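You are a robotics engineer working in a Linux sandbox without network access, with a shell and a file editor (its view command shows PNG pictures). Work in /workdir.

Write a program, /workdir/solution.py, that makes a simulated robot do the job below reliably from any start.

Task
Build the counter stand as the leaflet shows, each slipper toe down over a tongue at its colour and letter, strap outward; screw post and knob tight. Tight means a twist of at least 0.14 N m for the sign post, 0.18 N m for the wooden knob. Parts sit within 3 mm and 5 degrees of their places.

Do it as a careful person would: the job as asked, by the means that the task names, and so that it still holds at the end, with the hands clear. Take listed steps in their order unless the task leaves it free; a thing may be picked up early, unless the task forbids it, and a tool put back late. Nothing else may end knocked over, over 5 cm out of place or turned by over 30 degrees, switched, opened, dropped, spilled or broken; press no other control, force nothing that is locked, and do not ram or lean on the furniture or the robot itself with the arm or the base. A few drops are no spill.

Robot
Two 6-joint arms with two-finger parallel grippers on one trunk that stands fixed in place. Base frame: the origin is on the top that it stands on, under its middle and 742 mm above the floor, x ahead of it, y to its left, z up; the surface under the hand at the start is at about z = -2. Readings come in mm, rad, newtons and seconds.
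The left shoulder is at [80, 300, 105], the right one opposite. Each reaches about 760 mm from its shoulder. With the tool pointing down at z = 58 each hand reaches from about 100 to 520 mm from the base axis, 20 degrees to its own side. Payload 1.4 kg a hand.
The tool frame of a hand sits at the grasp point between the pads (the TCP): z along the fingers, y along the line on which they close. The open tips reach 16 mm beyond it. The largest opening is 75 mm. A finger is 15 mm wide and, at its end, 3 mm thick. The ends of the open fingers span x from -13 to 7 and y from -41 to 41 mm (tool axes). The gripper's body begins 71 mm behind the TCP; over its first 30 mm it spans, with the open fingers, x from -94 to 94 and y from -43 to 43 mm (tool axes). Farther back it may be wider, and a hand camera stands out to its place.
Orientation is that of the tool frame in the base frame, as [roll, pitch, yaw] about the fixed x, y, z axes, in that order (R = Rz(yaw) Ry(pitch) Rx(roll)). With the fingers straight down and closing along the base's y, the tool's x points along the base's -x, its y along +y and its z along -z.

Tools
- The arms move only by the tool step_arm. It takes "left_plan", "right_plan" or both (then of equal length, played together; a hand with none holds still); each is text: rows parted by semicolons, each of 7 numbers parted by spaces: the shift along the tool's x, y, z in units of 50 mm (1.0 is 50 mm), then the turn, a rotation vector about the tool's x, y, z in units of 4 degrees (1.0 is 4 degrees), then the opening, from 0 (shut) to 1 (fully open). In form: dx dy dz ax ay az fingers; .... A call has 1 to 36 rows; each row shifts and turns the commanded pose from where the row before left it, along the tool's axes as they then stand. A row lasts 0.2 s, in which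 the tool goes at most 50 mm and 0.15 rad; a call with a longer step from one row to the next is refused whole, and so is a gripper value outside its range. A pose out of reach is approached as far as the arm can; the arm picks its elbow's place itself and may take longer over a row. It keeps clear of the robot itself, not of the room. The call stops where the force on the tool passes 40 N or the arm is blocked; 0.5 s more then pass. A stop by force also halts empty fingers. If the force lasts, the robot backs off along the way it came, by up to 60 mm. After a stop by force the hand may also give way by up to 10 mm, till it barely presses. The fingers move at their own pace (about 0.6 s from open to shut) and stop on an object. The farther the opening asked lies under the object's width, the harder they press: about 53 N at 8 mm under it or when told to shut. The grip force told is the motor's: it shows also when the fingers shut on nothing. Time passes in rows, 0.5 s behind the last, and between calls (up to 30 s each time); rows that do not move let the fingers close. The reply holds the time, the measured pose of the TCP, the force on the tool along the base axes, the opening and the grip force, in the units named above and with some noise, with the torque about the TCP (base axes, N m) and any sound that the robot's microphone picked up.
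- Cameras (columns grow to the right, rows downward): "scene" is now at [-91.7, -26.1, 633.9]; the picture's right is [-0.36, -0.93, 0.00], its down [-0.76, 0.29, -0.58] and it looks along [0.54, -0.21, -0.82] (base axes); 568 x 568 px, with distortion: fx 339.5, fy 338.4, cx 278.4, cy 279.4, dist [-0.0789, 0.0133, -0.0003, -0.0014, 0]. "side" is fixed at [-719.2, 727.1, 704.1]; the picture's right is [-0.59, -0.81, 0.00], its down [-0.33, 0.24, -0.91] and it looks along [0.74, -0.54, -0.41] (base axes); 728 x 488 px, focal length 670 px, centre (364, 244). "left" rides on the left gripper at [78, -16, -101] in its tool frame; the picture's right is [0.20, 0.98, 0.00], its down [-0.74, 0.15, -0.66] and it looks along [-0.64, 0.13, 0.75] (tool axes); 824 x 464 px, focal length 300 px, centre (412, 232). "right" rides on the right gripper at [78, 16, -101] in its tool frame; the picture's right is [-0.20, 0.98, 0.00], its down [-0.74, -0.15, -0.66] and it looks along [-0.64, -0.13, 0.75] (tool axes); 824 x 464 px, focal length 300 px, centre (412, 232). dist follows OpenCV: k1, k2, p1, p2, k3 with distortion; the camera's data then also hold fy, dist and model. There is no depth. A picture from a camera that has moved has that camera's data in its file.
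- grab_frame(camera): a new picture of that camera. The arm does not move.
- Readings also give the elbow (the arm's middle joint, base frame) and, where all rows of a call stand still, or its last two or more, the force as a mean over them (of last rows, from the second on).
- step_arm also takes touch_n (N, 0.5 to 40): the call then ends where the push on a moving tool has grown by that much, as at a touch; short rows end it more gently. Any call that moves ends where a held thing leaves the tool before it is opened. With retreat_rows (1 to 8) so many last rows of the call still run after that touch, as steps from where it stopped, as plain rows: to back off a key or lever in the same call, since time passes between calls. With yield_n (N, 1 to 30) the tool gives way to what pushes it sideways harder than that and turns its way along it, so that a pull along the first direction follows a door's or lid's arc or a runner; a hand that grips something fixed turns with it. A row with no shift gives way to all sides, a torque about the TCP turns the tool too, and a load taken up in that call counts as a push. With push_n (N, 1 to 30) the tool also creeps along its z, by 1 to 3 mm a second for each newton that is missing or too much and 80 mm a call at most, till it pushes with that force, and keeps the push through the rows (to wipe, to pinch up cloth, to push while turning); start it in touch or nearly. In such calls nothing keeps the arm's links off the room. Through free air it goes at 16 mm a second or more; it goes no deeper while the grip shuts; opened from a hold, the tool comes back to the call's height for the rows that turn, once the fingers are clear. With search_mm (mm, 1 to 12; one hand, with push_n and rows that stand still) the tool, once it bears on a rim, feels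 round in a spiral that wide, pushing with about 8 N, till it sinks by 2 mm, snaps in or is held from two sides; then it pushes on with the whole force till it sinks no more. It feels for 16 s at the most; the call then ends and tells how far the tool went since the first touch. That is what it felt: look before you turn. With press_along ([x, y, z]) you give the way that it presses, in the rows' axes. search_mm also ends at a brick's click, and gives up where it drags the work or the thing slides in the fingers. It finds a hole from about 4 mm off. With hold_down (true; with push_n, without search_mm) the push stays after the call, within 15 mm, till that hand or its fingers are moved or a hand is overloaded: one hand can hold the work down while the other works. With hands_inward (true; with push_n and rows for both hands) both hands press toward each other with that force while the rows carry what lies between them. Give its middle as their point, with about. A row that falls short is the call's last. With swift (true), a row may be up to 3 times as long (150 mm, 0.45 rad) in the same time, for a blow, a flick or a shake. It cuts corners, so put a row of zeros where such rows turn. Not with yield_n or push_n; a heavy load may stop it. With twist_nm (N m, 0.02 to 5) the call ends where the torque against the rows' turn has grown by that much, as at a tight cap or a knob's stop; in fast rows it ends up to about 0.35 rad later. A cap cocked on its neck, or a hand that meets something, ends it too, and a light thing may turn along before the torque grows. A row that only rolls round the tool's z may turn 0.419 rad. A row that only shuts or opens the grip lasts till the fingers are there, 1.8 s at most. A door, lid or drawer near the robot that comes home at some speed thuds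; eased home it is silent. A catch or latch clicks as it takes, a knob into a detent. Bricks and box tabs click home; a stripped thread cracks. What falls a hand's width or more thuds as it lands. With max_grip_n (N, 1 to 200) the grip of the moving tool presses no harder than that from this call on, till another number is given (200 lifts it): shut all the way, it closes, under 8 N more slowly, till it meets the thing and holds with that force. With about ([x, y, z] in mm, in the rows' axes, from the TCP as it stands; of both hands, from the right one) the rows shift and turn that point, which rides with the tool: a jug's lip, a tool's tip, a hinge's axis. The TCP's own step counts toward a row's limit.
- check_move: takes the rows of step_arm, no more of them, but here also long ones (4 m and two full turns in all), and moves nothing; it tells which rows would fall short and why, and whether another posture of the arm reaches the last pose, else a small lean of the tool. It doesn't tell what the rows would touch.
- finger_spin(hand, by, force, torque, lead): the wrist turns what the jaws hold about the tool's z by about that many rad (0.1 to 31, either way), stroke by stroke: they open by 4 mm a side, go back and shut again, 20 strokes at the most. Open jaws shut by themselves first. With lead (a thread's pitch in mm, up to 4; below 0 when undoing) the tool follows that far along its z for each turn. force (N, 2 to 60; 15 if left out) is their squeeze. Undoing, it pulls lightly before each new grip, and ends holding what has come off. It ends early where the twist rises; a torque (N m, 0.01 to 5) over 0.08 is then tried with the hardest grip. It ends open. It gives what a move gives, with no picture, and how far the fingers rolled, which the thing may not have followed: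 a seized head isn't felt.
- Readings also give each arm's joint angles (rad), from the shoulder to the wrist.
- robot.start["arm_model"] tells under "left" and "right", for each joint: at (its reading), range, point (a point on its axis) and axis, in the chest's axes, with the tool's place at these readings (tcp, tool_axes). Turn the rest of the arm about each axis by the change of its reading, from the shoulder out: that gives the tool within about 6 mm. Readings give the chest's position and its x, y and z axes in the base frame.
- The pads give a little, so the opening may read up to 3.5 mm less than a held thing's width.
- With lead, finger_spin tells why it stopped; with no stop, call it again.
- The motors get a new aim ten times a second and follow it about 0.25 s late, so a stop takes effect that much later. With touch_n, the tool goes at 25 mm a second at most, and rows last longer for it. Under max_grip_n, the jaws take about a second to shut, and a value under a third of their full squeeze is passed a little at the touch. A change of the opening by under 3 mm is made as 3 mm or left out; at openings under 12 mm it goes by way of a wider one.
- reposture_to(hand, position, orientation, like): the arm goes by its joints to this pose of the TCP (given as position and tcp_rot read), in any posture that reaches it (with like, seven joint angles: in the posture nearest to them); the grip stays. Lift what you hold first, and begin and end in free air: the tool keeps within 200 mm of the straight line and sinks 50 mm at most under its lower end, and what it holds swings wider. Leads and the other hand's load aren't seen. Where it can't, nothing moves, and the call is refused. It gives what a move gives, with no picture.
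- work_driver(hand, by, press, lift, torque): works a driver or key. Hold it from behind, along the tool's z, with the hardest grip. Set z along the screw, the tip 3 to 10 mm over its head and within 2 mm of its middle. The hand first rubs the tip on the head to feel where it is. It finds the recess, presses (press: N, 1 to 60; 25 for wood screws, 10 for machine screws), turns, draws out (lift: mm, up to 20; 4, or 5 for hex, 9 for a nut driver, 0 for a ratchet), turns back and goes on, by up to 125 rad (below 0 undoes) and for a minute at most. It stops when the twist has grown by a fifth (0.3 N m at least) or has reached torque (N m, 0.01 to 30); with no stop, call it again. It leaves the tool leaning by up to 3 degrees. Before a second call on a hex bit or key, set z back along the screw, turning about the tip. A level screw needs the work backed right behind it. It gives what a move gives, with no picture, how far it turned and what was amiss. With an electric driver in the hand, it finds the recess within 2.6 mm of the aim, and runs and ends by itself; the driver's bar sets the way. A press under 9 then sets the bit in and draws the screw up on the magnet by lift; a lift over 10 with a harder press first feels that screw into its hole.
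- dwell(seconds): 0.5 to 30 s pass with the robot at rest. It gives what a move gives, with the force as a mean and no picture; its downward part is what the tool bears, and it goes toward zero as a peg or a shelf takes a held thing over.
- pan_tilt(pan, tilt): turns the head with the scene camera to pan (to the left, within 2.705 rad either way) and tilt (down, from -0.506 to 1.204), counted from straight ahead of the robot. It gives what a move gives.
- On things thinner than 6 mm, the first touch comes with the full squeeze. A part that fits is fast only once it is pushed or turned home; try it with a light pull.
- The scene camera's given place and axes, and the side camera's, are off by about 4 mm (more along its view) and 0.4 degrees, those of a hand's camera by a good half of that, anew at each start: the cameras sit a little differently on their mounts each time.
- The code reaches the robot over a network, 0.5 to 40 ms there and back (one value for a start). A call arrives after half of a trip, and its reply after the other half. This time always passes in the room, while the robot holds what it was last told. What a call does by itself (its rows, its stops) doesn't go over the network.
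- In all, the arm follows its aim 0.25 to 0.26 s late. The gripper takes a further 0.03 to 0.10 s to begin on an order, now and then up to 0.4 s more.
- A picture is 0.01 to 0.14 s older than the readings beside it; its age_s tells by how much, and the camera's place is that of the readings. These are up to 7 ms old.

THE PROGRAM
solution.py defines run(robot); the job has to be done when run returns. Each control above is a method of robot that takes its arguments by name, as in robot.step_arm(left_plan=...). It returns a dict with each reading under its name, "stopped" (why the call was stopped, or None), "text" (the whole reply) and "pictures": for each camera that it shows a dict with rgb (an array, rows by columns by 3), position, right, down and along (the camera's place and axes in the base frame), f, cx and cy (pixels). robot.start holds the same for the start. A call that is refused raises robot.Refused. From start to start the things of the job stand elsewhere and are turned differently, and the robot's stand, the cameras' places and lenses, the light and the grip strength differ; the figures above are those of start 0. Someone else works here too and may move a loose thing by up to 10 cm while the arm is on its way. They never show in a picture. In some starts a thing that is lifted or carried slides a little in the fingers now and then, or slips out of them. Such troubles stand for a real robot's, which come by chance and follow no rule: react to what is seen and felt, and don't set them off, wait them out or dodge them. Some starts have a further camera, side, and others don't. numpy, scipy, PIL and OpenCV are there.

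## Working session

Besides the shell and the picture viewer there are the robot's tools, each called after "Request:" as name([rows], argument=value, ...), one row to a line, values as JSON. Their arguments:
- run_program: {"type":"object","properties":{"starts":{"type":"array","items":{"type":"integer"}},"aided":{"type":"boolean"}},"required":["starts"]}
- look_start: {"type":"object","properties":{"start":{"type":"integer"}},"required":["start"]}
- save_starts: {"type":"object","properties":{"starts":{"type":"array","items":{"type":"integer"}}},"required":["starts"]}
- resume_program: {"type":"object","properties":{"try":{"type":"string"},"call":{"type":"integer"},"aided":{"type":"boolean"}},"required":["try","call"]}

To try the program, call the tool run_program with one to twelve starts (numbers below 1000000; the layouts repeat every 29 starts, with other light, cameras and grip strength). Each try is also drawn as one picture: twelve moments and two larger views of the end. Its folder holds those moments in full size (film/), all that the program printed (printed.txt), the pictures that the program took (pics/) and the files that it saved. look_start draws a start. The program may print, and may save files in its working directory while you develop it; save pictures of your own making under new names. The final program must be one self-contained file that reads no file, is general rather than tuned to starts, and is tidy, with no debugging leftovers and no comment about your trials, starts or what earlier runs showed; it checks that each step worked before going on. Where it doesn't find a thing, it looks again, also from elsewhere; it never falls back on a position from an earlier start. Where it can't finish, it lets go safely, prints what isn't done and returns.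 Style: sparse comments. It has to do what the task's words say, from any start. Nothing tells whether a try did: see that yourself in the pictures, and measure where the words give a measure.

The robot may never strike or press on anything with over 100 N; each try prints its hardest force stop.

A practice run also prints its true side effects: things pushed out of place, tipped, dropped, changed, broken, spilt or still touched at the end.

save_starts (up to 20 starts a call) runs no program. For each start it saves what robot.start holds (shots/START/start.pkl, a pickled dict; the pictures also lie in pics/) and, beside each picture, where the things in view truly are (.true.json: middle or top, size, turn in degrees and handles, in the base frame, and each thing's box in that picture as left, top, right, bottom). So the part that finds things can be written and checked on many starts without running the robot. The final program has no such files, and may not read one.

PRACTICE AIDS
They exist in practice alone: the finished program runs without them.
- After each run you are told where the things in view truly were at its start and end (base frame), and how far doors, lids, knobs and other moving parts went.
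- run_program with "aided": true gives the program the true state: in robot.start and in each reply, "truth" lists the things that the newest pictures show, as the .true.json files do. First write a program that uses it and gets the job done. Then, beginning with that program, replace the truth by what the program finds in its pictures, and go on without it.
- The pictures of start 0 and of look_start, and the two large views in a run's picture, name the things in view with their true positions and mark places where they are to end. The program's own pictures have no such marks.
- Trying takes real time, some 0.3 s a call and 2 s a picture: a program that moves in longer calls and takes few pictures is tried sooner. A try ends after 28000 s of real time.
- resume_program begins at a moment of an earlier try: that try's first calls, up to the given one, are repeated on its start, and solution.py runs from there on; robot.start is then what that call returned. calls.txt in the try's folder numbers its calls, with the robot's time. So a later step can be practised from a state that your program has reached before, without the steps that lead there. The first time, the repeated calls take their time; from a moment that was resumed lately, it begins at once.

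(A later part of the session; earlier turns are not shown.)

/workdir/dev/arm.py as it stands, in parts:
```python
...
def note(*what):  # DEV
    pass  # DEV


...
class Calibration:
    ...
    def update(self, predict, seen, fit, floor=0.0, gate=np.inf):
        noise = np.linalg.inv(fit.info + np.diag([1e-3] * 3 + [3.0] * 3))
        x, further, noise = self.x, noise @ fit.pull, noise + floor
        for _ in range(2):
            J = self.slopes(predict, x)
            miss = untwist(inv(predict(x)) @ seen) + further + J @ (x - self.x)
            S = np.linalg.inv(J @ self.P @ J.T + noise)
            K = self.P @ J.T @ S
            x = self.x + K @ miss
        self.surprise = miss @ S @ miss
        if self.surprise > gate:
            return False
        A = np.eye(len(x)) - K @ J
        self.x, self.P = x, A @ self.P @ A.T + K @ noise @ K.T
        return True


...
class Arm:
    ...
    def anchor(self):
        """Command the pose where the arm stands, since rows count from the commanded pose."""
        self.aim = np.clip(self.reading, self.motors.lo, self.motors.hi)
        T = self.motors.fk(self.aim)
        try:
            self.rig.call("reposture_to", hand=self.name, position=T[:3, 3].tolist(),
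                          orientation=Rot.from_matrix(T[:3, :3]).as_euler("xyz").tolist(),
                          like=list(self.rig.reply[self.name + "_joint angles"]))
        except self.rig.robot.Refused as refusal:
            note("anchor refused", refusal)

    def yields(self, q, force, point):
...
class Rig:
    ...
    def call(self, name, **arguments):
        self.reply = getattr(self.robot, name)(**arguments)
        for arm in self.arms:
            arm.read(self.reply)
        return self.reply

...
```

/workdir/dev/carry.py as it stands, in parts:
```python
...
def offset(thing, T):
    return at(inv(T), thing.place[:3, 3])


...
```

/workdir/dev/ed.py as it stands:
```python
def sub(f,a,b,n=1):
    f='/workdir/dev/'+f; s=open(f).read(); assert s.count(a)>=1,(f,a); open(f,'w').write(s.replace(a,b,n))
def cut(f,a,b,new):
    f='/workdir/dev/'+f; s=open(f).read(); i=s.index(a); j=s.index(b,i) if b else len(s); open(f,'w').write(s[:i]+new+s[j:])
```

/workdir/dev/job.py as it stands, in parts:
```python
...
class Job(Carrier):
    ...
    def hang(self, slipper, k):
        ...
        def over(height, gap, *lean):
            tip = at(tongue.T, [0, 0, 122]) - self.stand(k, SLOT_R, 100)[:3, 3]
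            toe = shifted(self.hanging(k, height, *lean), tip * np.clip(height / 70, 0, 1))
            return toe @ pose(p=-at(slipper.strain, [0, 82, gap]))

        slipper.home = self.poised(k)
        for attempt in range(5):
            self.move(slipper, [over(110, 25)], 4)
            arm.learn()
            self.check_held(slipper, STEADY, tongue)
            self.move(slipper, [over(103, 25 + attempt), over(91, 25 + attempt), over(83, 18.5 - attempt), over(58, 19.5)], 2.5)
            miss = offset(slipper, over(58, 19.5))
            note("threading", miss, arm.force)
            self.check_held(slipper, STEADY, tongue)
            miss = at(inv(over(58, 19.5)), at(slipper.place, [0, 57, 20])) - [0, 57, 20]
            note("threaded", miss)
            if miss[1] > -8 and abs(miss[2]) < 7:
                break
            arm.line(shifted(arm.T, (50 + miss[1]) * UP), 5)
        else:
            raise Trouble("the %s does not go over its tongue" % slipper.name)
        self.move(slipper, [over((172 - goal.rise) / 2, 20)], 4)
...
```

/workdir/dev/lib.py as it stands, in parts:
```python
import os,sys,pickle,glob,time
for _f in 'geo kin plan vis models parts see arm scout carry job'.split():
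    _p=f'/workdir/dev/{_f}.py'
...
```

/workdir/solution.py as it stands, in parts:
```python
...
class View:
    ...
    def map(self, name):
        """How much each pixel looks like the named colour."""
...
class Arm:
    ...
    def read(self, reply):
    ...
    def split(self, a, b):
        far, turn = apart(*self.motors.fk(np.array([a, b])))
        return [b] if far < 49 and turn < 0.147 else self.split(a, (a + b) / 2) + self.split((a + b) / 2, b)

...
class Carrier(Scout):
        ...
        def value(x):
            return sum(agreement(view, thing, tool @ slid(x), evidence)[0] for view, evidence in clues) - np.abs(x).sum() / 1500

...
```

View /workdir/runs/043_start112/film.png

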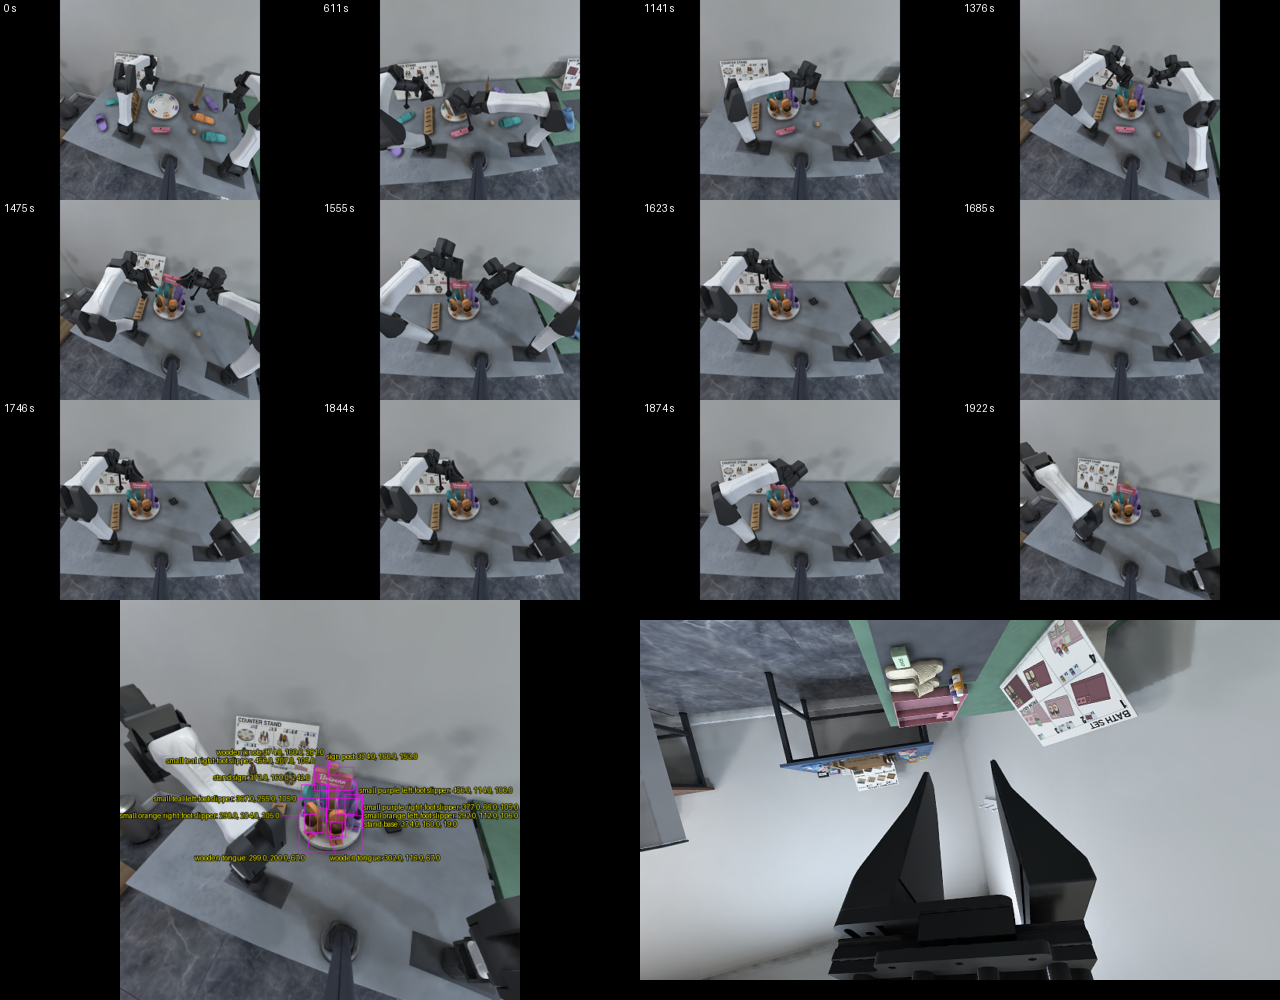

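```bash
cd /workdir/dev; cat > final.py <<'EOF'
import ast, re, sys
src = '\n\n\n'.join(open(f'/workdir/dev/{f}.py').read().strip('\n') for f in 'geo kin plan vis models parts see arm scout carry job'.split()) + '\n'
lines = src.split('\n'); drop = set()
for n in ast.walk(ast.parse(src)):
    if isinstance(n, ast.Expr) and isinstance(n.value, ast.Call) and getattr(n.value.func, 'id', '') == 'note':
        drop |= set(range(n.lineno - 1, n.end_lineno))
out = '\n'.join(l for i, l in enumerate(lines) if i not in drop and '# DEV' not in l)
out = re.sub(r'\n{4,}', '\n\n\n', out); out = re.sub(r'\n{3,}(    )', r'\n\n\1', out)
tree = ast.parse(out)
open(sys.argv[1] if len(sys.argv) > 1 else '/workdir/solution.py', 'w').write(out)
words = re.findall(r'\w+', out)
for n in ast.walk(tree):
    if isinstance(n, (ast.FunctionDef, ast.ClassDef)) and words.count(n.name) < 2 and n.name != 'run': print('unused def', n.name)
    if isinstance(n, (ast.Import, ast.ImportFrom)):
        for a in n.names:
            if words.count(a.asname or a.name) < 2: print('unused import', a.name)
    if isinstance(n, ast.FunctionDef):
        st = {x.id for x in ast.walk(n) if isinstance(x, ast.Name) and isinstance(x.ctx, ast.Store)} | {a.arg for a in n.args.args}
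        ld = {x.id for x in ast.walk(n) if isinstance(x, ast.Name) and isinstance(x.ctx, ast.Load)}
        if st - ld - {'_', 'self'}: print('unused local', n.name, st - ld - {'_', 'self'})
A = [x for x in ast.walk(tree) if isinstance(x, ast.Attribute)]
print('unused attrs', {x.attr for x in A if isinstance(x.ctx, ast.Store)} - {x.attr for x in A if isinstance(x.ctx, ast.Load)})
print('unused consts', {w for w in set(words) if w.isupper() and len(w) > 2 and words.count(w) < 2})
print(len(out.split('\n')), 'lines; longest', max(map(len, out.split('\n'))), '; over 130:', sum(len(l) > 130 for l in out.split('\n')))
EOF
python3 final.py /tmp/sol.py; python3 -m pyflakes /tmp/sol.py 2>&1 | head; head -30 /tmp/sol.py; grep -n "#" /tmp/sol.py | cut -c1-170
```

```text
python3.13: No module named pyflakesTraceback (most recent call last):
  File "/workdir/dev/final.py", line 9, in <module>
    tree = ast.parse(out)
    return compile(source, filename, mode, flags,
                   _feature_version=feature_version, optimize=optimize)
  File "<unknown>", line 1208
    def yields(self, q, force, point):
IndentationError: expected an indented block after 'except' statement on line 1206
head: cannot open '/tmp/sol.py' for reading: No such file or directory
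grep: /tmp/sol.py: No such file or directory
```

```bash
cd /workdir/dev; cat > e.py <<'EOF'
from ed import *
sub('arm.py','''        try:
            self.rig.call("reposture_to"''','''        with suppress(self.rig.robot.Refused):
            self.rig.call("reposture_to"''')
sub('arm.py','''        except self.rig.robot.Refused as refusal:
            note("anchor refused", refusal)
''','')
sub('arm.py','''        self.surprise = miss @ S @ miss
        if self.surprise > gate:''','''        self.surprise = miss @ S @ miss  # DEV
        if miss @ S @ miss > gate:''')
sub('job.py','''            miss = offset(slipper, over(58, 19.5))
            note("threading", miss, arm.force)
''','''            note("threading", offset(slipper, over(58, 19.5)), arm.force)
''')
EOF
python3 e.py; python3 final.py /tmp/sol.py; head -30 /tmp/sol.py; grep -n "#" /tmp/sol.py | cut -c1-170
```

```text
unused import optimize
unused local guesses {'count'}
unused local squash {'share', 'G'}
unused local gripped {'G'}
unused local through {'aim'}
unused local set_slipper {'foot'}
unused attrs {'hits', 'torque', 'force'}
unused consts {'INTER_LINEAR', 'MORPH_TOPHAT', 'COLOR_RGB2HSV', 'BORDER_REPLICATE', 'INTER_NEAREST', 'TCP'}
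2743 lines; longest 160 ; over 130: 34
import re
from contextlib import suppress
from itertools import product

import cv2
import numpy as np
from scipy import ndimage, optimize
from scipy.spatial import ConvexHull
from scipy.spatial.transform import Rotation as Rot

UP = np.array([0.0, 0.0, 1.0])
DEG = np.pi / 180


def unit(v):
    v = np.asarray(v, float)
    return v / np.linalg.norm(v)


def cross(a, b):
    return np.array([a[1] * b[2] - a[2] * b[1], a[2] * b[0] - a[0] * b[2], a[0] * b[1] - a[1] * b[0]])


def rot(v):
    if a < 1e-12:
        return np.eye(3)
    x, y, z = np.asarray(v) / a
    K = np.array([[0, -z, y], [z, 0, -x], [-y, x, 0]])
    return np.eye(3) + np.sin(a) * K + (1 - np.cos(a)) * K @ K
100:# Kinematics. Joints are counted alike for both arms: yaw, shoulder, elbow, wrist pitch, wrist yaw, roll.
172:# Collision model and path search. The arm is a set of balls; things are boxes and upright drums.
333:# Pictures and model fitting.
499:# Shapes of the parts (mm). An outline function takes the eye's place in the part's frame and gives groups of
500:# (colour, points, direction along the edge, direction out of the colour).
524:# The stand's frame lies in the middle of the base's top, x toward the first place.
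550:# Finger edges of the right hand, y from the pad outward; the left hand is its mirror image.
627:# The loose parts: looks, bulk, and the ways in which a hand can take them.
629:MAKESHIFT = 20.0  # cost of a grasp that only serves to move a thing to a better spot
956:# The arms: self-calibration on the base's labels, motion with the joints' friction allowed for, and looking.
1281:            # The twist is felt about the first row's axis, so that row carries no lead for friction.
1534:# Finding the things: roughly with the head's camera, then closely with a hand's.
1794:# Taking a part, passing it from hand to hand where the grip does not suit its place, and watching it.
2218:# The leaflet's steps.
```

```bash
cd /workdir/dev; sed -n 30,97p geo.py; cat kin.py vis.py
```

```text
    return np.eye(3) + np.sin(a) * K + (1 - np.cos(a)) * K @ K


def rotvec(R):
    v = 0.5 * np.array([R[2, 1] - R[1, 2], R[0, 2] - R[2, 0], R[1, 0] - R[0, 1]])
    s, c = np.linalg.norm(v), 0.5 * (np.trace(R) - 1)
    if s < 1e-6:
        return v if c > 0 else Rot.from_matrix(R).as_rotvec()
    return v * (np.arctan2(s, c) / s)


def rz(a):
    return rot([0, 0, a])


def pose(R=None, p=None):
    T = np.eye(4)
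    if R is not None:
        T[:3, :3] = R
    if p is not None:
        T[:3, 3] = p
    return T


def inv(T):
    return pose(T[:3, :3].T, -T[:3, :3].T @ T[:3, 3])


def at(T, p):
    return np.asarray(p, float) @ T[:3, :3].T + T[:3, 3]


def axes(z, y):
    z = unit(z)
    y = unit(y - np.dot(y, z) * z)
    return np.column_stack([cross(y, z), y, z])


def wrap(a):
    return (a + np.pi) % (2 * np.pi) - np.pi


def rx(a):
    return rot([a, 0, 0])


def ry(a):
    return rot([0, a, 0])


def shifted(T, d):
    return pose(T[:3, :3], T[:3, 3] + d)


def heading(v):
    return float(np.arctan2(v[1], v[0]))


def polar(a):
    return np.array([np.cos(a), np.sin(a), 0.0])


def blend(A, B, t):
    return pose(rot(rotvec(B[:3, :3] @ A[:3, :3].T) * t) @ A[:3, :3], A[:3, 3] * (1 - t) + B[:3, 3] * t)


def apart(A, B):
    return float(np.linalg.norm(A[:3, 3] - B[:3, 3])), float(np.linalg.norm(rotvec(A[:3, :3] @ B[:3, :3].T)))
# Kinematics. Joints are counted alike for both arms: yaw, shoulder, elbow, wrist pitch, wrist yaw, roll.

TOOL0 = np.array([[0, 0, 1], [0, 1, 0], [-1, 0, 0.0]])
LINKS = np.array([[20, 0, 105], [0, 0, 264], [245, 0, 60], [74, 0, 0], [0, 0, 0], [166.3, 0, -44]], float)
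AXIS = (2, 1, 1, 1, 2, 0)
ZERO = np.array([0, 0, np.pi / 2, 0, 0, 0])


def spin(k, a):
    R = np.zeros(a.shape + (3, 3))
    i, j = (k + 1) % 3, (k + 2) % 3
    R[..., k, k] = 1
    R[..., i, i] = R[..., j, j] = np.cos(a)
    R[..., j, i] = np.sin(a)
    R[..., i, j] = -R[..., j, i]
    return R


class Chain:
    def __init__(self, name):
        self.side = 1 if name == "right" else -1
        self.foot = np.array([60.0, -300.0 * self.side, 0.0])
        self.stance = pose(p=self.foot)
        self.lo = np.array([-2.58, -1.535, 0.3, -1.535, -1.535, -2.059])
        self.hi = np.array([2.58, 2.059, 3.0, 1.535, 1.535, 2.059])

    def frames(self, q):
        """Axes of each link and place of its far end; q may be a stack of postures."""
        q = np.asarray(q, float) - ZERO
        R, p, Rs, ps = self.stance[:3, :3], self.stance[:3, 3], [], []
        for j in range(6):
            R = R @ spin(AXIS[j], q[..., j])
            p = p + R @ LINKS[j]
            Rs.append(R)
            ps.append(p)
        return Rs, ps

    def fk(self, q):
        Rs, ps = self.frames(q)
        T = np.zeros(ps[5].shape[:-1] + (4, 4))
        T[..., :3, :3], T[..., :3, 3], T[..., 3, 3] = Rs[5] @ TOOL0, ps[5], 1
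        return T

    def jac(self, q):
        Rs, ps = self.frames(q)
        roots = [self.foot] + ps[:5]
        return np.array([np.r_[cross(Rs[j][:, AXIS[j]], ps[5] - roots[j]), Rs[j][:, AXIS[j]]] for j in range(6)]).T

    def ik(self, T):
        """Joint angles, and the room left to the nearest joint limit (below 0: out of reach)."""
        T = inv(self.stance) @ T
        R = T[..., :3, :3] @ TOOL0.T
        w = T[..., :3, 3] - R @ LINKS[5]
        yaw, r = np.arctan2(w[..., 1], w[..., 0]), np.hypot(w[..., 0], w[..., 1])
        R = spin(2, -yaw) @ R
        swing = np.arcsin(np.clip(R[..., 1, 0], -1, 1))
        pitch = np.arctan2(-R[..., 2, 0], R[..., 0, 0])
        roll = np.arctan2(-R[..., 1, 2], R[..., 1, 1])
        x, z = r - 20 - 74 * np.cos(pitch), w[..., 2] - 105 + 74 * np.sin(pitch)
        d, a, b = np.hypot(x, z), 264.0, np.hypot(245, 60)
        c = (d * d - a * a - b * b) / (2 * a * b)
        bend = np.arccos(np.clip(c, -1, 1))
        q2 = np.arctan2(x, z) - np.arctan2(b * np.sin(bend), a + b * np.cos(bend))
        q3 = bend + np.arctan2(60, 245)
        q = np.stack([yaw, q2, q3, wrap(pitch + np.pi / 2 - q2 - q3), swing, roll], -1)
        room = np.minimum(self.room(q), (r - 60) / 200)
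        return q, np.where(np.abs(c) > 1, np.minimum(room, 1 - np.abs(c)), room)

    def room(self, q):
        return np.minimum(q - self.lo, self.hi - q).min(-1)
# Pictures and model fitting.

HUES = {"orange": (26, 12, 0.42), "purple": (263, 28, 0.15), "teal": (176, 22, 0.24), "pink": (349, 18, 0.22),
        "wood": (32, 13, 0.25)}


def ramp(x, a, b):
    return np.clip((x - a) / (b - a), 0, 1)


def sample(img, uv):
    uv = np.clip(uv, -9, 9000).astype(np.float32)
    return cv2.remap(img, uv[..., 0], uv[..., 1], cv2.INTER_LINEAR, borderMode=cv2.BORDER_REPLICATE)


def colour_cast(rgb):
    x = rgb[::4, ::4].reshape(-1, 3)
    x = np.log(x[(x.max(1) < 245) & (x.min(1) > 35)].astype(float))
    c, m = x - x.mean(1, keepdims=True), np.zeros(3)
    for r in (0.3, 0.15, 0.08, 0.08):
        near = np.linalg.norm(c - m, axis=1) < r
        if near.sum() > 50:
            m = np.median(c[near], 0)
    return m


class View:
    def __init__(self, pic, cast=None):
        rgb = np.asarray(pic["rgb"])
        self.rgb = rgb * np.exp(-(colour_cast(rgb) if cast is None else cast)).astype(np.float32)
        self.h, self.w = rgb.shape[:2]
        self.f = np.array([pic["f"], pic.get("fy", pic["f"])], float)
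        self.c = np.array([pic["cx"], pic["cy"]], float) - 0.5
        self.dist = np.array(pic.get("dist", np.zeros(5)), float)
        self.told = self.T = pose(axes(pic["along"], np.array(pic["down"], float)), pic["position"])
        self.hidden = np.zeros((self.h, self.w), bool)
        self.soft = cv2.GaussianBlur(self.rgb, (0, 0), 0.7)
        self.hsv = cv2.cvtColor(cv2.GaussianBlur(self.rgb, (0, 0), 0.9), cv2.COLOR_RGB2HSV)
        self.maps = {}

    def map(self, name):
        """How much each pixel looks like the named colour."""
        if name not in self.maps:
            h, s, v = np.moveaxis(self.hsv, -1, 0)
            if name in ("dark", "light"):
                m = np.log(self.soft.mean(2) + 8) * (1.5 if name == "light" else -1.5)
            else:
                hue, width, sat = HUES[name]
                m = ramp(np.abs((h - hue + 180) % 360 - 180), width * 1.3, width * 0.7)
                m = m * ramp(s, sat * 0.7, sat * 1.3) * ramp(v, 10, 24)
            self.maps[name] = m.astype(np.float32)
        return self.maps[name]

    def pixels(self, P):
        z = np.maximum(P[..., 2], 5.0)
        x, y = P[..., 0] / z, P[..., 1] / z
        if self.dist.any():
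            k1, k2, p1, p2, k3 = self.dist
            r = np.minimum(x * x + y * y, 3.0)
            x, y = x * k + 2 * p1 * x * y + p2 * (r + 2 * x * x), y * k + 2 * p2 * x * y + p1 * (r + 2 * y * y)
        return np.stack([x, y], -1) * self.f + self.c

    def project(self, P):
        return self.pixels(at(inv(self.T), P))

    def rays(self, uv):
        xy = (np.asarray(uv, float).reshape(-1, 2) - self.c) / self.f
        if self.dist.any():
            xy = cv2.undistortPoints(xy[:, None], np.eye(3), self.dist)[:, 0]
        return np.column_stack([xy, np.ones(len(xy))]) @ self.T[:3, :3].T

    def on_level(self, uv, z):
        d = self.rays(uv)
        return self.T[:3, 3] + d * ((z - self.T[2, 3]) / np.minimum(d[:, 2:], -1e-3))

    def shows(self, uv, edge=2):
        u, v = uv[..., 0], uv[..., 1]
        ok = (u >= edge) & (u < self.w - 1 - edge) & (v >= edge) & (v < self.h - 1 - edge)
        return ok & ~self.hidden[np.where(ok, v + 0.5, 0).astype(int), np.where(ok, u + 0.5, 0).astype(int)]

    def hide(self, P, grow=3, mask=None):
        """Leave out what lies behind the convex hull of these points (camera frame)."""
        if (P[:, 2] > 20).any():
            mask = self.hidden.view(np.uint8) if mask is None else mask
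            hull = cv2.convexHull(np.clip(self.pixels(P), -4000, 4000).round().astype(np.int32))
            cv2.fillConvexPoly(mask, hull, 1)
            cv2.polylines(mask, [hull], True, 1, 2 * grow)


def match_edges(view, M, outline, reach):
    """Seek the picture's edge across each outline point. M places the model in the camera frame."""
    found, shown = [], 0
    steps = np.arange(-np.ceil(reach) - 3, np.ceil(reach) + 3.1, 0.5)
    for colour, P, along, out in outline(inv(M)[:3, 3]):
        C = at(M, P)
        uv = view.pixels(C)
        t = view.pixels(C + 0.2 * along @ M[:3, :3].T) - uv
        t /= np.linalg.norm(t, axis=1, keepdims=True) + 1e-9
        n = t[:, ::-1] * [1, -1]
        n *= np.where(((view.pixels(C + 0.2 * out @ M[:3, :3].T) - uv) * n).sum(1) < 0, -1, 1)[:, None]
        keep = view.shows(uv) & (C[:, 2] > 20)
        if not keep.any():
            continue
        P, uv, t, n = P[keep], uv[keep], t[keep], n[keep]
        shown += len(P)
        line = uv[:, None] + steps[:, None] * n[:, None]
        rgb = sum(sample(view.soft, line + k * t[:, None]) for k in (-1, 0, 1)) / 3
        like = sample(view.map(colour), line)
        slope = np.linalg.norm(rgb[:, 6:-4] - rgb[:, 4:-6], axis=2)
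        drop = np.clip(like[:, 1:-9] - like[:, 9:-1], 0, 1)[:, 1:-1]
        a, b, c = slope[:, :-2], slope[:, 1:-1], slope[:, 2:]
        s = steps[6:-6]
        score = np.sqrt(b) * drop * (drop > 0.15) * (b >= a) * (b > c) * np.exp(-0.7 * (s / reach) ** 2)
        k, i = score.argmax(1), np.arange(len(P))
        a, b, c = a[i, k], b[i, k], c[i, k]
        hit = uv + n * (s[k] + 0.25 * (a - c) / np.minimum(a - 2 * b + c, -1e-6))[:, None]
        ok = (score[i, k] > 0.3) & view.shows(hit)
        found.append((P[ok], hit[ok], n[ok]))
    if not found:
        return np.zeros((0, 3)), np.zeros((0, 2)), np.zeros((0, 2)), 0
    return (*map(np.vstack, zip(*found)), shown)


def twist(x):
    return pose(rot(x[3:6]), x[:3])


def untwist(T):
    return np.r_[T[:3, 3], rotvec(T[:3, :3])]


def variance(spread, pivot=np.eye(4)):
    """Covariance of a pose that is unsure by spread (mm, degrees) along and about the axes of pivot."""
    J = np.array([untwist(pivot @ twist(d) @ inv(pivot)) for d in np.eye(6) * 1e-5]).T / 1e-5
    return J @ np.diag(np.square(np.multiply(spread, [1, 1, 1, DEG, DEG, DEG]))) @ J.T


class Fit:
    """Pose of a model whose outline best meets the picture's edges; prior is the covariance of the first guess."""

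    def __init__(self, outline, view, guess, prior, reach=8):
        stiff = np.diag([0] * 6 + [1 / 0.4 ** 2])
        stiff[:6, :6] = np.linalg.inv(prior + variance([0.01] * 6))
        nudge = np.array([1e-2] * 3 + [1e-4] * 3 + [1e-2])
        x, M = np.zeros(7), inv(view.T) @ guess

        def misses(x):
            return ((view.pixels(at(M @ twist(x), P)) - hit) * n).sum(1) + x[6]

        for reach in [r for r in (24, 16, 10, 6, 4, 3, 2) if r <= max(reach * 1.3, 3)]:
            P, hit, n, self.shown = match_edges(view, M @ twist(x), outline, reach)
            for scale in (0.8, 0.4, 0.3):
                r = misses(x)
                J = np.array([(misses(x + d) - r) / e for d, e in zip(np.diag(nudge), nudge)]).T
                w = 1 / (1 + (r / max(scale * reach, 0.6)) ** 2) ** 2 / max(1.0, 0.5 * reach) ** 2
                H = J.T @ (J * w[:, None]) + stiff
                x = x - np.linalg.solve(H, J.T @ (w * r) + stiff @ x)
        self.x, self.T, self.hits = x, guess @ twist(x), hit
        self.cover = np.linalg.inv(H)[:6, :6]
        self.info, self.pull = np.linalg.inv(self.cover) - stiff[:6, :6], (stiff @ x)[:6]
        self.met = float(np.exp(-0.5 * (misses(x) / 1.2) ** 2).sum())
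        self.share = self.met / max(self.shown, 1)
        self.sharp = float(np.exp(-0.5 * (misses(x) / 0.6) ** 2).sum()) / max(self.shown, 1)
```

```bash
cd /workdir/dev; cat parts.py see.py
```

```text
# The loose parts: looks, bulk, and the ways in which a hand can take them.

MAKESHIFT = 20.0  # cost of a grasp that only serves to move a thing to a better spot


def fan(point, closing, first, angles, width, cost=0.0):
    """Grasps at one point, the hand swung round the line on which it closes, with its camera on either side."""
    closing = np.array(closing, float)
    return [(pose(axes(rot(closing * a * DEG) @ first, closing * s), point), width, cost) for a in angles for s in (1, -1)]


def above(G, width, level=0.0, up=UP, most=18):
    """The grasp drawn back till fingers that come from above keep clear of the level."""
    fingers = hand_balls(min(width + 10, 75))[len(PALM_BALLS):]
    low, back = (at(G, fingers[:, :3]) @ up - fingers[:, 3]).min(), up - (G[:3, 1] @ up) * G[:3, 1]
    return shifted(G, np.clip((level + 2 - low) / np.linalg.norm(back), 0, most) * unit(back)) if G[:3, 2] @ up < -0.2 else G


class Thing:
    lift, weight = 16.0, 0.1
    soft, squeeze, give = False, 200, 6
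    swings = pad = ()
    rests = [np.eye(4)]
    seats = {}
    spread = [5, 5, 0.8, 0.1, 0.1, 5]
    play = [0.2, 0.2, 2, 0.1, 0.1, 0.1], np.eye(4)
    vagueness = variance([0.1, 0.1, 0.2, 0.1, 0.1, 0.3])

    def __init__(self, name, colour, pieces, bulk, cloud, grasps):
        self.name, self.colour, self.bulk, self.cloud = name, colour, bulk, cloud
        self.T = self.hand = self.grip = self.source = self.home = None
        self.mounted = self.lost = self.fallen = self.rough = False
        self.glimpses, self.drags, self.cramped = [], 0, 0
        self.shape(pieces)
        if grasps:
            hands = np.array([np.column_stack([at(G, hand_balls(w + 18)[:, :3]), hand_balls(w, 7)[:, 3]]) for G, w, _ in grasps])
            clear = np.min([(solid_distance(s, hands[..., :3]) - hands[..., 3]).min(1) for s in bulk], 0) > 7
            clear |= np.array([cost for _, _, cost in grasps]) >= MAKESHIFT
            self.grasps, self.widths, self.costs = (np.array(a)[clear] for a in zip(*grasps))
            self.misses = np.zeros((2, len(self.grasps)))
            traits = self.grasps[:, 2] if self.swings else self.grasps.reshape(-1, 16)
            self.kinds = np.unique(traits.round(3) + 0.0, return_index=True, return_inverse=True, axis=0)[1:]

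    def shape(self, pieces):
        self.pieces = pieces
        self.points = np.vstack([P for _, P in pieces])
        self.middle = (self.points.min(0) + self.points.max(0)) / 2
        self.outline = silhouette(pieces, min(2.5, np.ptp(self.points, axis=0).max() / 30))

    def squash(self, G, share):
        pass

    def gripped(self, G, width):
        """Fingers that close askew turn a thing square to themselves; gives that move and the width between them."""
        return np.eye(4), width

    def solids(self, T):
        return [(T @ S, half, round_) for S, half, round_ in self.bulk]

    def balls(self, T):
        return np.column_stack([at(T, self.cloud[:, :3]), self.cloud[:, 3]])

    def level_axes(self, T):
        return pose(T[:3, :3].T, self.middle)

    def rising(self):
        return self.T[:3, 2] if self.T[2, 2] > 0.99 else UP

    @property
    def place(self):
        return self.hand.T @ self.grip if self.hand else self.T


class Tongue(Thing):
    lift = 28.0
    pad = [0, 0, 95]
    spread = [2, 2, 0.8, 0.5, 0.5, 1]
    play = [0.3, 0.3, 3, 2, 1, 0.7], pose(p=[0, 0, 11])
    rests = [pose(rx(90 * DEG), 2 * UP)]

    def __init__(self, name):
        a = np.linspace(0, np.pi, 17)
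        face = np.vstack([[[-18, 0], [18, 0]], np.column_stack([18 * np.cos(a), 104 + 18 * np.sin(a)])])
        P = np.array([[x, y, z] for x, z in face for y in (-2, 2)])
        swings, grasps = range(-130, 131, 10), []
        for flat, edge, cost in ((103, 93, 0), (72, 64, 0.4), (28, 24, 1)):
            grasps += fan([0, 0, flat], [0, 1, 0], -UP, swings, 4, cost) + fan([0, 0, edge], [1, 0, 0], -UP, swings, 36, cost)
        for z, up in ((z, np.array([0, s, 0.0])) for z in (28, 90) for s in (1, -1)):
            grasps += [(above(G, 36, -2, up), 36, 4) for G, _, _ in fan([0, 0, z] + 6 * up, [1, 0, 0], -up, range(-70, 71, 10), 36)]
        bulk = [box(pose(p=[0, 0, 52]), [18, 2, 52]), drum(pose(rx(90 * DEG), [0, 0, 104]), 18, -2, 2)]
        cloud = np.vstack([balls([x, 0, 7], [x, 0, 110], 11, 8) for x in (-10, 10)])
        super().__init__(name, "wood", [("wood", P)], bulk, cloud, grasps)


class Slipper(Thing):
    """Origin under the middle of the sole, y toward the toe; the figures are those of a right foot."""

    soft, squeeze, give, weight = True, 6.5, 22, 0.25
    pad, heel = [0, -50, 9], [0, -54, 9]
    rests = [np.eye(4), pose(ry(np.pi) @ rx(-19 * DEG), 44 * UP), pose(ry(np.pi) @ rx(22 * DEG), 48 * UP),
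             pose(ry(90 * DEG), 31 * UP), pose(ry(-90 * DEG), 31 * UP)]
    play = [2, 2, 2, 4, 3, 4], pose(p=[0, 65, 15])
    vagueness = variance([0.3, 0.3, 0.3, 0.3, 0.5, 0.3])
    SOLE = [[-10.2, -81.6], [10.9, -81.3], [22.9, -73.2], [28.2, -58.4], [28.7, -32.1], [30.5, -12.2], [32.9, 8.1],
            [33.6, 27.6], [31.8, 51.1], [24.4, 67.6], [12.6, 78.5], [-3.9, 82.4], [-20, 77.6], [-30.1, 64.2],
            [-32.6, 46.7], [-33.1, 23.7], [-31.2, 4.3], [-28.2, -14.7], [-27.2, -36.6], [-27.2, -60.7], [-21.8, -73.6]]
    FLANK = [[4.9, 0.1, 0.2], [1.7, 3.3, 3.6], [0.9, 8.7, 8.1], [1.3, 15.9, 14.4], [2.4, 18.5, 16.6]]
    ARCHES = [[[-28.8, -5.1, 17.1], [-29, 4.6, 23.8], [-26.5, 4.4, 36.7], [-15.9, 6.8, 46.6], [0.2, 7.1, 48.5],
               [15.5, 7.6, 45.8], [26.9, 5.1, 35.5], [30.3, 2.2, 24.8], [30, -6, 16.8]],
              [[-30.7, 14.2, 15], [-30.3, 14.5, 24.1], [-26.6, 13, 34.7], [0, 12, 40], [25.4, 13.1, 34.1],
               [31.1, 14.3, 24.4], [30.8, 14, 15]],
              [[-31.5, 40, 14.1], [-30.3, 40.2, 21.4], [-25.9, 40.5, 29.4], [-15.1, 40, 33.1], [22.2, 40.2, 28.2],
               [29.8, 40.9, 21.7], [31.1, 40.1, 14.4]],
              [[-27.2, 61.6, 14.9], [-28, 60, 20.2], [-21.4, 59.4, 26.2], [-12.4, 58.8, 28.3], [-2, 57.3, 29.4],
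               [7.7, 56.1, 28.9], [18.2, 54.9, 26.4], [26.7, 54.8, 20.5], [25.6, 56.4, 15.5]]]

    def __init__(self, name, colour):
        grasps = []
        for y, width, cost in ((-58, 54, 0), (-36, 55.5, 0.1), (-16, 57, 0.3), (22, 64, 0.8), (42, 64, 1)):
            grasps += fan([0.4, y, 10], [1, 0, 0], -UP, range(0, 360, 10), width, cost)
        grasps = [(above(G, width), width, cost) for G, width, cost in grasps]
        section = np.vstack([P[np.abs(P[:, 1] - 8) < 10] for _, P in self.model(colour, "R")]) - [0, 8, 19]
        for closing in (ry(a * DEG)[:, 0] for a in range(20, 180, 20)):
            reach = section @ closing
            middle = [0, 8, 19] + closing * (reach.min() + reach.max()) / 2
            grasps += fan(middle, closing, [0, 1, 0], [*range(-150, -20, 20), *range(30, 160, 20)], round(np.ptp(reach)), MAKESHIFT + 3)
        for a in range(-100, 101, 10):
            grasps += fan([0, -54, 9.2] - 16 * polar((90 + a) * DEG), UP, [0, 1, 0], [a], 18.4, 0.3)
        bulk = [box(pose(p=[0, -27, 9]), [28, 27, 9]), drum(pose(p=[0, -54, 0]), 27.5, 0, 18.5),
                drum(pose(p=[-1, 51, 0]), 30, 0, 17), box(pose(p=[0, 26, 12]), [32, 28, 12]),
                box(pose(rx(-21 * DEG), [0, 29, 28]), [25, 27, 11])]
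        cloud = np.vstack([balls([x, -63, 9], [x, 62, 9], 17, 7) for x in (-13, 13)] + [[[0, 18, 22, 32], [0, 40, 14, 26]]])
        super().__init__(name, colour, self.model(colour, None), bulk, cloud, grasps)
        self.foot, self.rightness, self.strain = None, 0.0, np.eye(4)

    def wear(self, foot):
        self.foot = foot
        self.shape([(colour, at(self.strain, P)) for colour, P in self.model(self.colour, foot)])

    def squash(self, G, share):
        """The foam narrows as a whole along the line on which the fingers close."""
        self.strain = G @ np.diag([1, share, 1, 1]) @ inv(G)
        self.wear(self.foot)

    @classmethod
    def model(cls, colour, foot):
        edge = smooth(cls.SOLE, True)
        t = np.roll(edge, -1, 0) - np.roll(edge, 1, 0)
        inward = t[:, ::-1] * [-1, 1] / np.linalg.norm(t, axis=1, keepdims=True)
        sole = np.vstack([np.column_stack([edge + inward * d, np.interp(edge[:, 1], [-80, 80], z)]) for d, *z in cls.FLANK])
        y = np.tile(edge[:, 1], len(cls.FLANK))
        strap = np.vstack([smooth(a, False) for a in cls.ARCHES])
        pieces = [P - [0.2, 0, 0] for P in (sole[y < -4], sole[y > -16], strap)]
        if not foot:
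            pieces = [P + np.outer(np.interp(P[:, 1], [35, 60, 82], [0, 1.6, 4]), [1, 0, 0]) for P in pieces]
        return [(colour, P * [-1 if foot == "L" else 1, 1, 1]) for P in pieces]


def round_grasps(heights, swings, width, turns=24):
    return [g for z, cost in heights for a in np.arange(turns) * 2 * np.pi / turns
            for g in fan([0, 0, z], polar(a), -UP, swings, width, cost)]


class Post(Thing):
    lift, weight = 26.0, 1.0
    swings = (45, 60, 75, 90)
    rests = [pose(p=14 * UP), np.eye(4), pose(rx(90 * DEG), 12.5 * UP)]

    def __init__(self):
        pieces = [("wood", lathe([(12.5, 14), (12.5, 190)]))]
        bulk = [drum(pose(), 12.5, 0, 190), drum(pose(), 4, 190, 251)]
        cloud = np.vstack([balls([0, 0, 8], [0, 0, 184], 15, 12), balls([0, 0, 203], [0, 0, 247], 7, 5)])
        super().__init__("post", "wood", pieces, bulk, cloud, round_grasps([(174, 0), (100, 1), (40, 2.5)], self.swings, 25))


class Sign(Thing):
    weight = 0.5
    play = [0.5, 0.5, 3, 0.5, 0.5, 4], np.eye(4)
    rests = [np.eye(4), pose(rx(90 * DEG), 10 * UP), pose(ry(90 * DEG), 60 * UP)]

    def __init__(self):
        grasps = []
        for x in (-40, 0, 40):
            grasps += fan([x, 0, 34], [0, 1, 0], -UP, range(-180, 180, 10), 20, abs(x) / 80)
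            grasps += fan([x, 0, 25], UP, [0, 1, 0], range(0, 360, 15), 50, 1)
            for up in (np.array([0, s, 0.0]) for s in (1, -1)):
                grasps += [(above(G, 50, -10, up), 50, 1.5) for G, _, _ in fan([x, 0, 25], UP, -up, range(-70, 71, 10), 50)]
            for skew in (-40, -20, 20, 40):
                grasps += fan([x, 0, 42], polar((90 + skew) * DEG), -UP, range(-70, 71, 20), 20 + abs(skew), MAKESHIFT + abs(skew) / 10)
        cloud = np.vstack([balls([-49, 0, z], [49, 0, z], 17, 6) for z in (12, 38)])
        super().__init__("sign", "pink", [("pink", corners([-60, -10, 0], [60, 10, 50]))],
                         [box(pose(p=[0, 0, 25]), [60, 10, 25])], cloud, grasps)

    def gripped(self, G, width):
        if abs(G[1, 1]) < 0.5:
            return np.eye(4), width
        return pose(rz(np.arctan(-G[0, 1] / G[1, 1])), G[:3, 3]) @ pose(p=-G[:3, 3]), 20


class Knob(Thing):
    swings = (0.1, 15, 30, 38, 45, 52, 60, 75, 90)
    rests = [np.eye(4), pose(rx(np.pi), 28 * UP), pose(rx(75 * DEG), 10.7 * UP), pose(rx(90 * DEG), 16 * UP)]

    def __init__(self):
        head = lathe([(11, 14), (16, 18), (16, 25), (15, 27), (12.5, 28)])
        grasps = [(G @ pose(p=-5 * UP), width, cost) for G, width, cost in round_grasps([(22, 0)], self.swings, 32)]
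        super().__init__("knob", "wood", [("wood", head), ("wood", lathe([(11, 0), (11, 15)]))], [drum(pose(), 16, 0, 28)],
                         np.array([[0, 0, 16, 20.0]]), grasps + round_grasps([(27, 1)], (49, 58, 64), 32))


class Rack(Thing):
    SEATS = [pose(p=[0, y, 5]) for y in range(-100, 101, 40)]

    def __init__(self, tongues):
        super().__init__("rack", "wood", [("wood", corners([-30, -120, 0], [30, 120, 22]))],
                         [box(pose(p=[0, 0, 11]), [30, 120, 11])], balls([0, -100, 11], [0, 100, 11], 30, 3), None)
        self.fill(dict(zip(tongues, self.SEATS)))

    def fill(self, seats):
        self.seats = seats
        self.shape(self.pieces[:1] + [("wood", at(T, tongue.points)) for tongue, T in seats.items()])
        self.outline = silhouette(self.pieces[:1] + [(None, at(T, corners([-19, -5, 15], [19, 5, 122]))) for T in seats.values()])


class Leaflet(Thing):
    def __init__(self):
        board = at(LEAFLET_LEAN, corners([0, -210, 0], [1, 210, 303]))
        bulk = [box(LEAFLET_LEAN @ pose(p=[0, 0, 152]), [4, 213, 154]), box(pose(p=[100, 0, 0]), [100, 213, 4])]
        super().__init__("leaflet", "light", [("light", board)], bulk, None, None)
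def top_view(view, name, T, half, cell):
    g = np.arange(-half, half + cell / 2, cell)
    X, Y = np.meshgrid(g, g)
    C = at(inv(view.T) @ T, np.stack([X, Y, 0 * X], -1))
    uv = view.pixels(C)
    return sample(view.map(name), uv), view.shows(uv) & (C[..., 2] > 30)


def label_stamp(colour, turn, cell):
    n = int(130 / cell)
    stamp = np.zeros((2 * n + 1, 2 * n + 1), np.float32)
    for pad, value in ((7, -0.7), (0, 1)):
        for k in range(6):
            if PLACES[k][0] == colour:
                P = [[94 - pad, -24 - pad, 0], [118 + pad, -24 - pad, 0], [118 + pad, 24 + pad, 0], [94 - pad, 24 + pad, 0]]
                P = at(pose(rz(turn + k * 60 * DEG)), P)[:, :2] / cell + n
                cv2.fillConvexPoly(stamp, (P * 16).round().astype(np.int32), value, shift=4)
    return stamp


def seek_base(view, T, half, turns, cell=3.0):
    """Best match of the six labels in the plane of T, within half of its origin."""
    tops = {c: np.multiply(*top_view(view, c, T, half + 130, cell)) for c in ("purple", "teal", "orange")}
    best = (-1, T)
    for turn in turns:
        score = sum(np.sqrt(np.maximum(cv2.matchTemplate(top, label_stamp(c, turn, cell), cv2.TM_CCORR), 0))
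                    for c, top in tops.items()) * cell / (3 * 48)
        _, peak, _, where = cv2.minMaxLoc(score)
        if peak > best[0]:
            x, y = (np.array(where) + int(130 / cell)) * cell - half - 130
            best = (peak, T @ pose(rz(turn), [x, y, 0]))
    return best


def seek_leaflet(view, floor, rng):
    """Pose of the leaflet's foot, by its title and figures."""
    P = np.mgrid[0:1, -205:206:10, 5:300:10].reshape(3, -1).T
    ink = np.any([(P[:, 1] > a) & (P[:, 1] < b) & (P[:, 2] > c) & (P[:, 2] < d) for a, b, c, d in LEAFLET_INK], 0)
    P, dark = at(LEAFLET_LEAN, P), view.map("dark")
    dark = np.minimum(cv2.morphologyEx(dark, cv2.MORPH_TOPHAT, np.ones((31, 31))), 0.9)

    def scores(X, some, blur):
        uv = view.project(P[some] @ spin(2, -X[:, 2]) + np.column_stack([X[:, :2], np.full(len(X), floor)])[:, None])
        seen = sample(cv2.GaussianBlur(dark, (0, 0), blur), uv) * view.shows(uv)
        return seen[:, ink[some]].mean(1) - 0.5 * seen[:, ink[some]].std(1) - seen[:, ~ink[some]].mean(1)

    few = np.r_[np.flatnonzero(ink)[::7], np.flatnonzero(~ink)[::31]]
    X = np.mgrid[300:800:16, -800:800:16, -0.6:0.61:0.08].reshape(3, -1).T
    value = np.concatenate([scores(part, few, 3) for part in np.array_split(X, 8)])
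    for size in (1, 0.6, 0.3, 0.15):
        X = np.repeat(X[np.argsort(-value)[:30]], 20, 0) + rng.normal(size=(600, 3)) * [9, 9, 0.05] * size
        value = scores(X, slice(None), 1 + 1.5 * size)
    x, y, turn = X[value.argmax()]
    return value.max(), pose(rz(turn), [x, y, floor])


def stencil(view, thing, T):
    """Weights of the pixels in and round the thing's silhouette, and the place of their corner in the picture."""
    loops = [view.project(at(T, P)) for colour, P in thing.pieces if colour]
    lo, hi = (np.clip(f(np.vstack(loops), 0), -150, [view.w + 150, view.h + 150]) for f in (np.min, np.max))
    rim = int(2 + (hi - lo).min() / 15)
    lo = lo.astype(int) - rim - 2
    inside = np.zeros((hi - lo + rim + 3).astype(int)[::-1], np.uint8)
    for loop in loops:
        cv2.fillConvexPoly(inside, cv2.convexHull(np.clip((loop - lo) * 8, -3e4, 3e4).astype(np.int32)), 1, shift=3)
    weights = 1.6 * inside - 0.6 * cv2.dilate(inside, np.ones((2 * rim + 1,) * 2))
    return (weights / max(np.abs(weights).sum(), 1)).astype(np.float32), lo


def agreement(view, thing, T, evidence, slide=0):
    """How well the silhouette covers the evidence when it may slide by so many pixels, and the pose where it does."""
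    weights, lo = stencil(view, thing, T)
    size = np.array(weights.shape[::-1]) + 2 * slide
    window = cv2.warpAffine(evidence, np.column_stack([np.eye(2), slide - lo]), tuple(size.tolist()), flags=cv2.INTER_NEAREST)
    _, peak, _, where = cv2.minMaxLoc(cv2.matchTemplate(window, weights, cv2.TM_CCORR))
    middle = at(T, thing.middle)
    return peak, shifted(T, view.on_level(view.project(middle) + where - slide, middle[2])[0] - middle)


def guesses(view, thing, evidence, rests, level):
    """Poses at which the thing would explain a patch of its colour, best first."""
    count, _, stats, middles = cv2.connectedComponentsWithStats(cv2.medianBlur((evidence > 0.2).astype(np.uint8), 3))
    found = []
    for k in 1 + np.argsort(-stats[1:, 4])[:8]:
        p = view.on_level(middles[k], level(np.zeros(3)) + 20)[0]
        for rest in rests:
            z = level(p) + at(rest, thing.middle)[2]
            spot = view.on_level(middles[k], z)[0]
            for turn in np.arange(0, 1 if thing.swings and abs(rest[2, 2]) > 0.99 else 360, 12) * DEG:
                T = pose(rz(turn) @ rest[:3, :3], spot) @ pose(p=-thing.middle)
                weights = stencil(view, thing, T)[0]
                if stats[k, 4] < 0.1 * (weights > 0).sum():
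                    break
                peak, T = agreement(view, thing, T, evidence, int(max(*weights.shape, *stats[k, 2:4])) // 2)
                found.append(agreement(view, thing, T, evidence, 3) if peak > 0.15 else (peak, T))
    return sorted((f for f in found if f[0] > 0.2), key=lambda f: -f[0])
```

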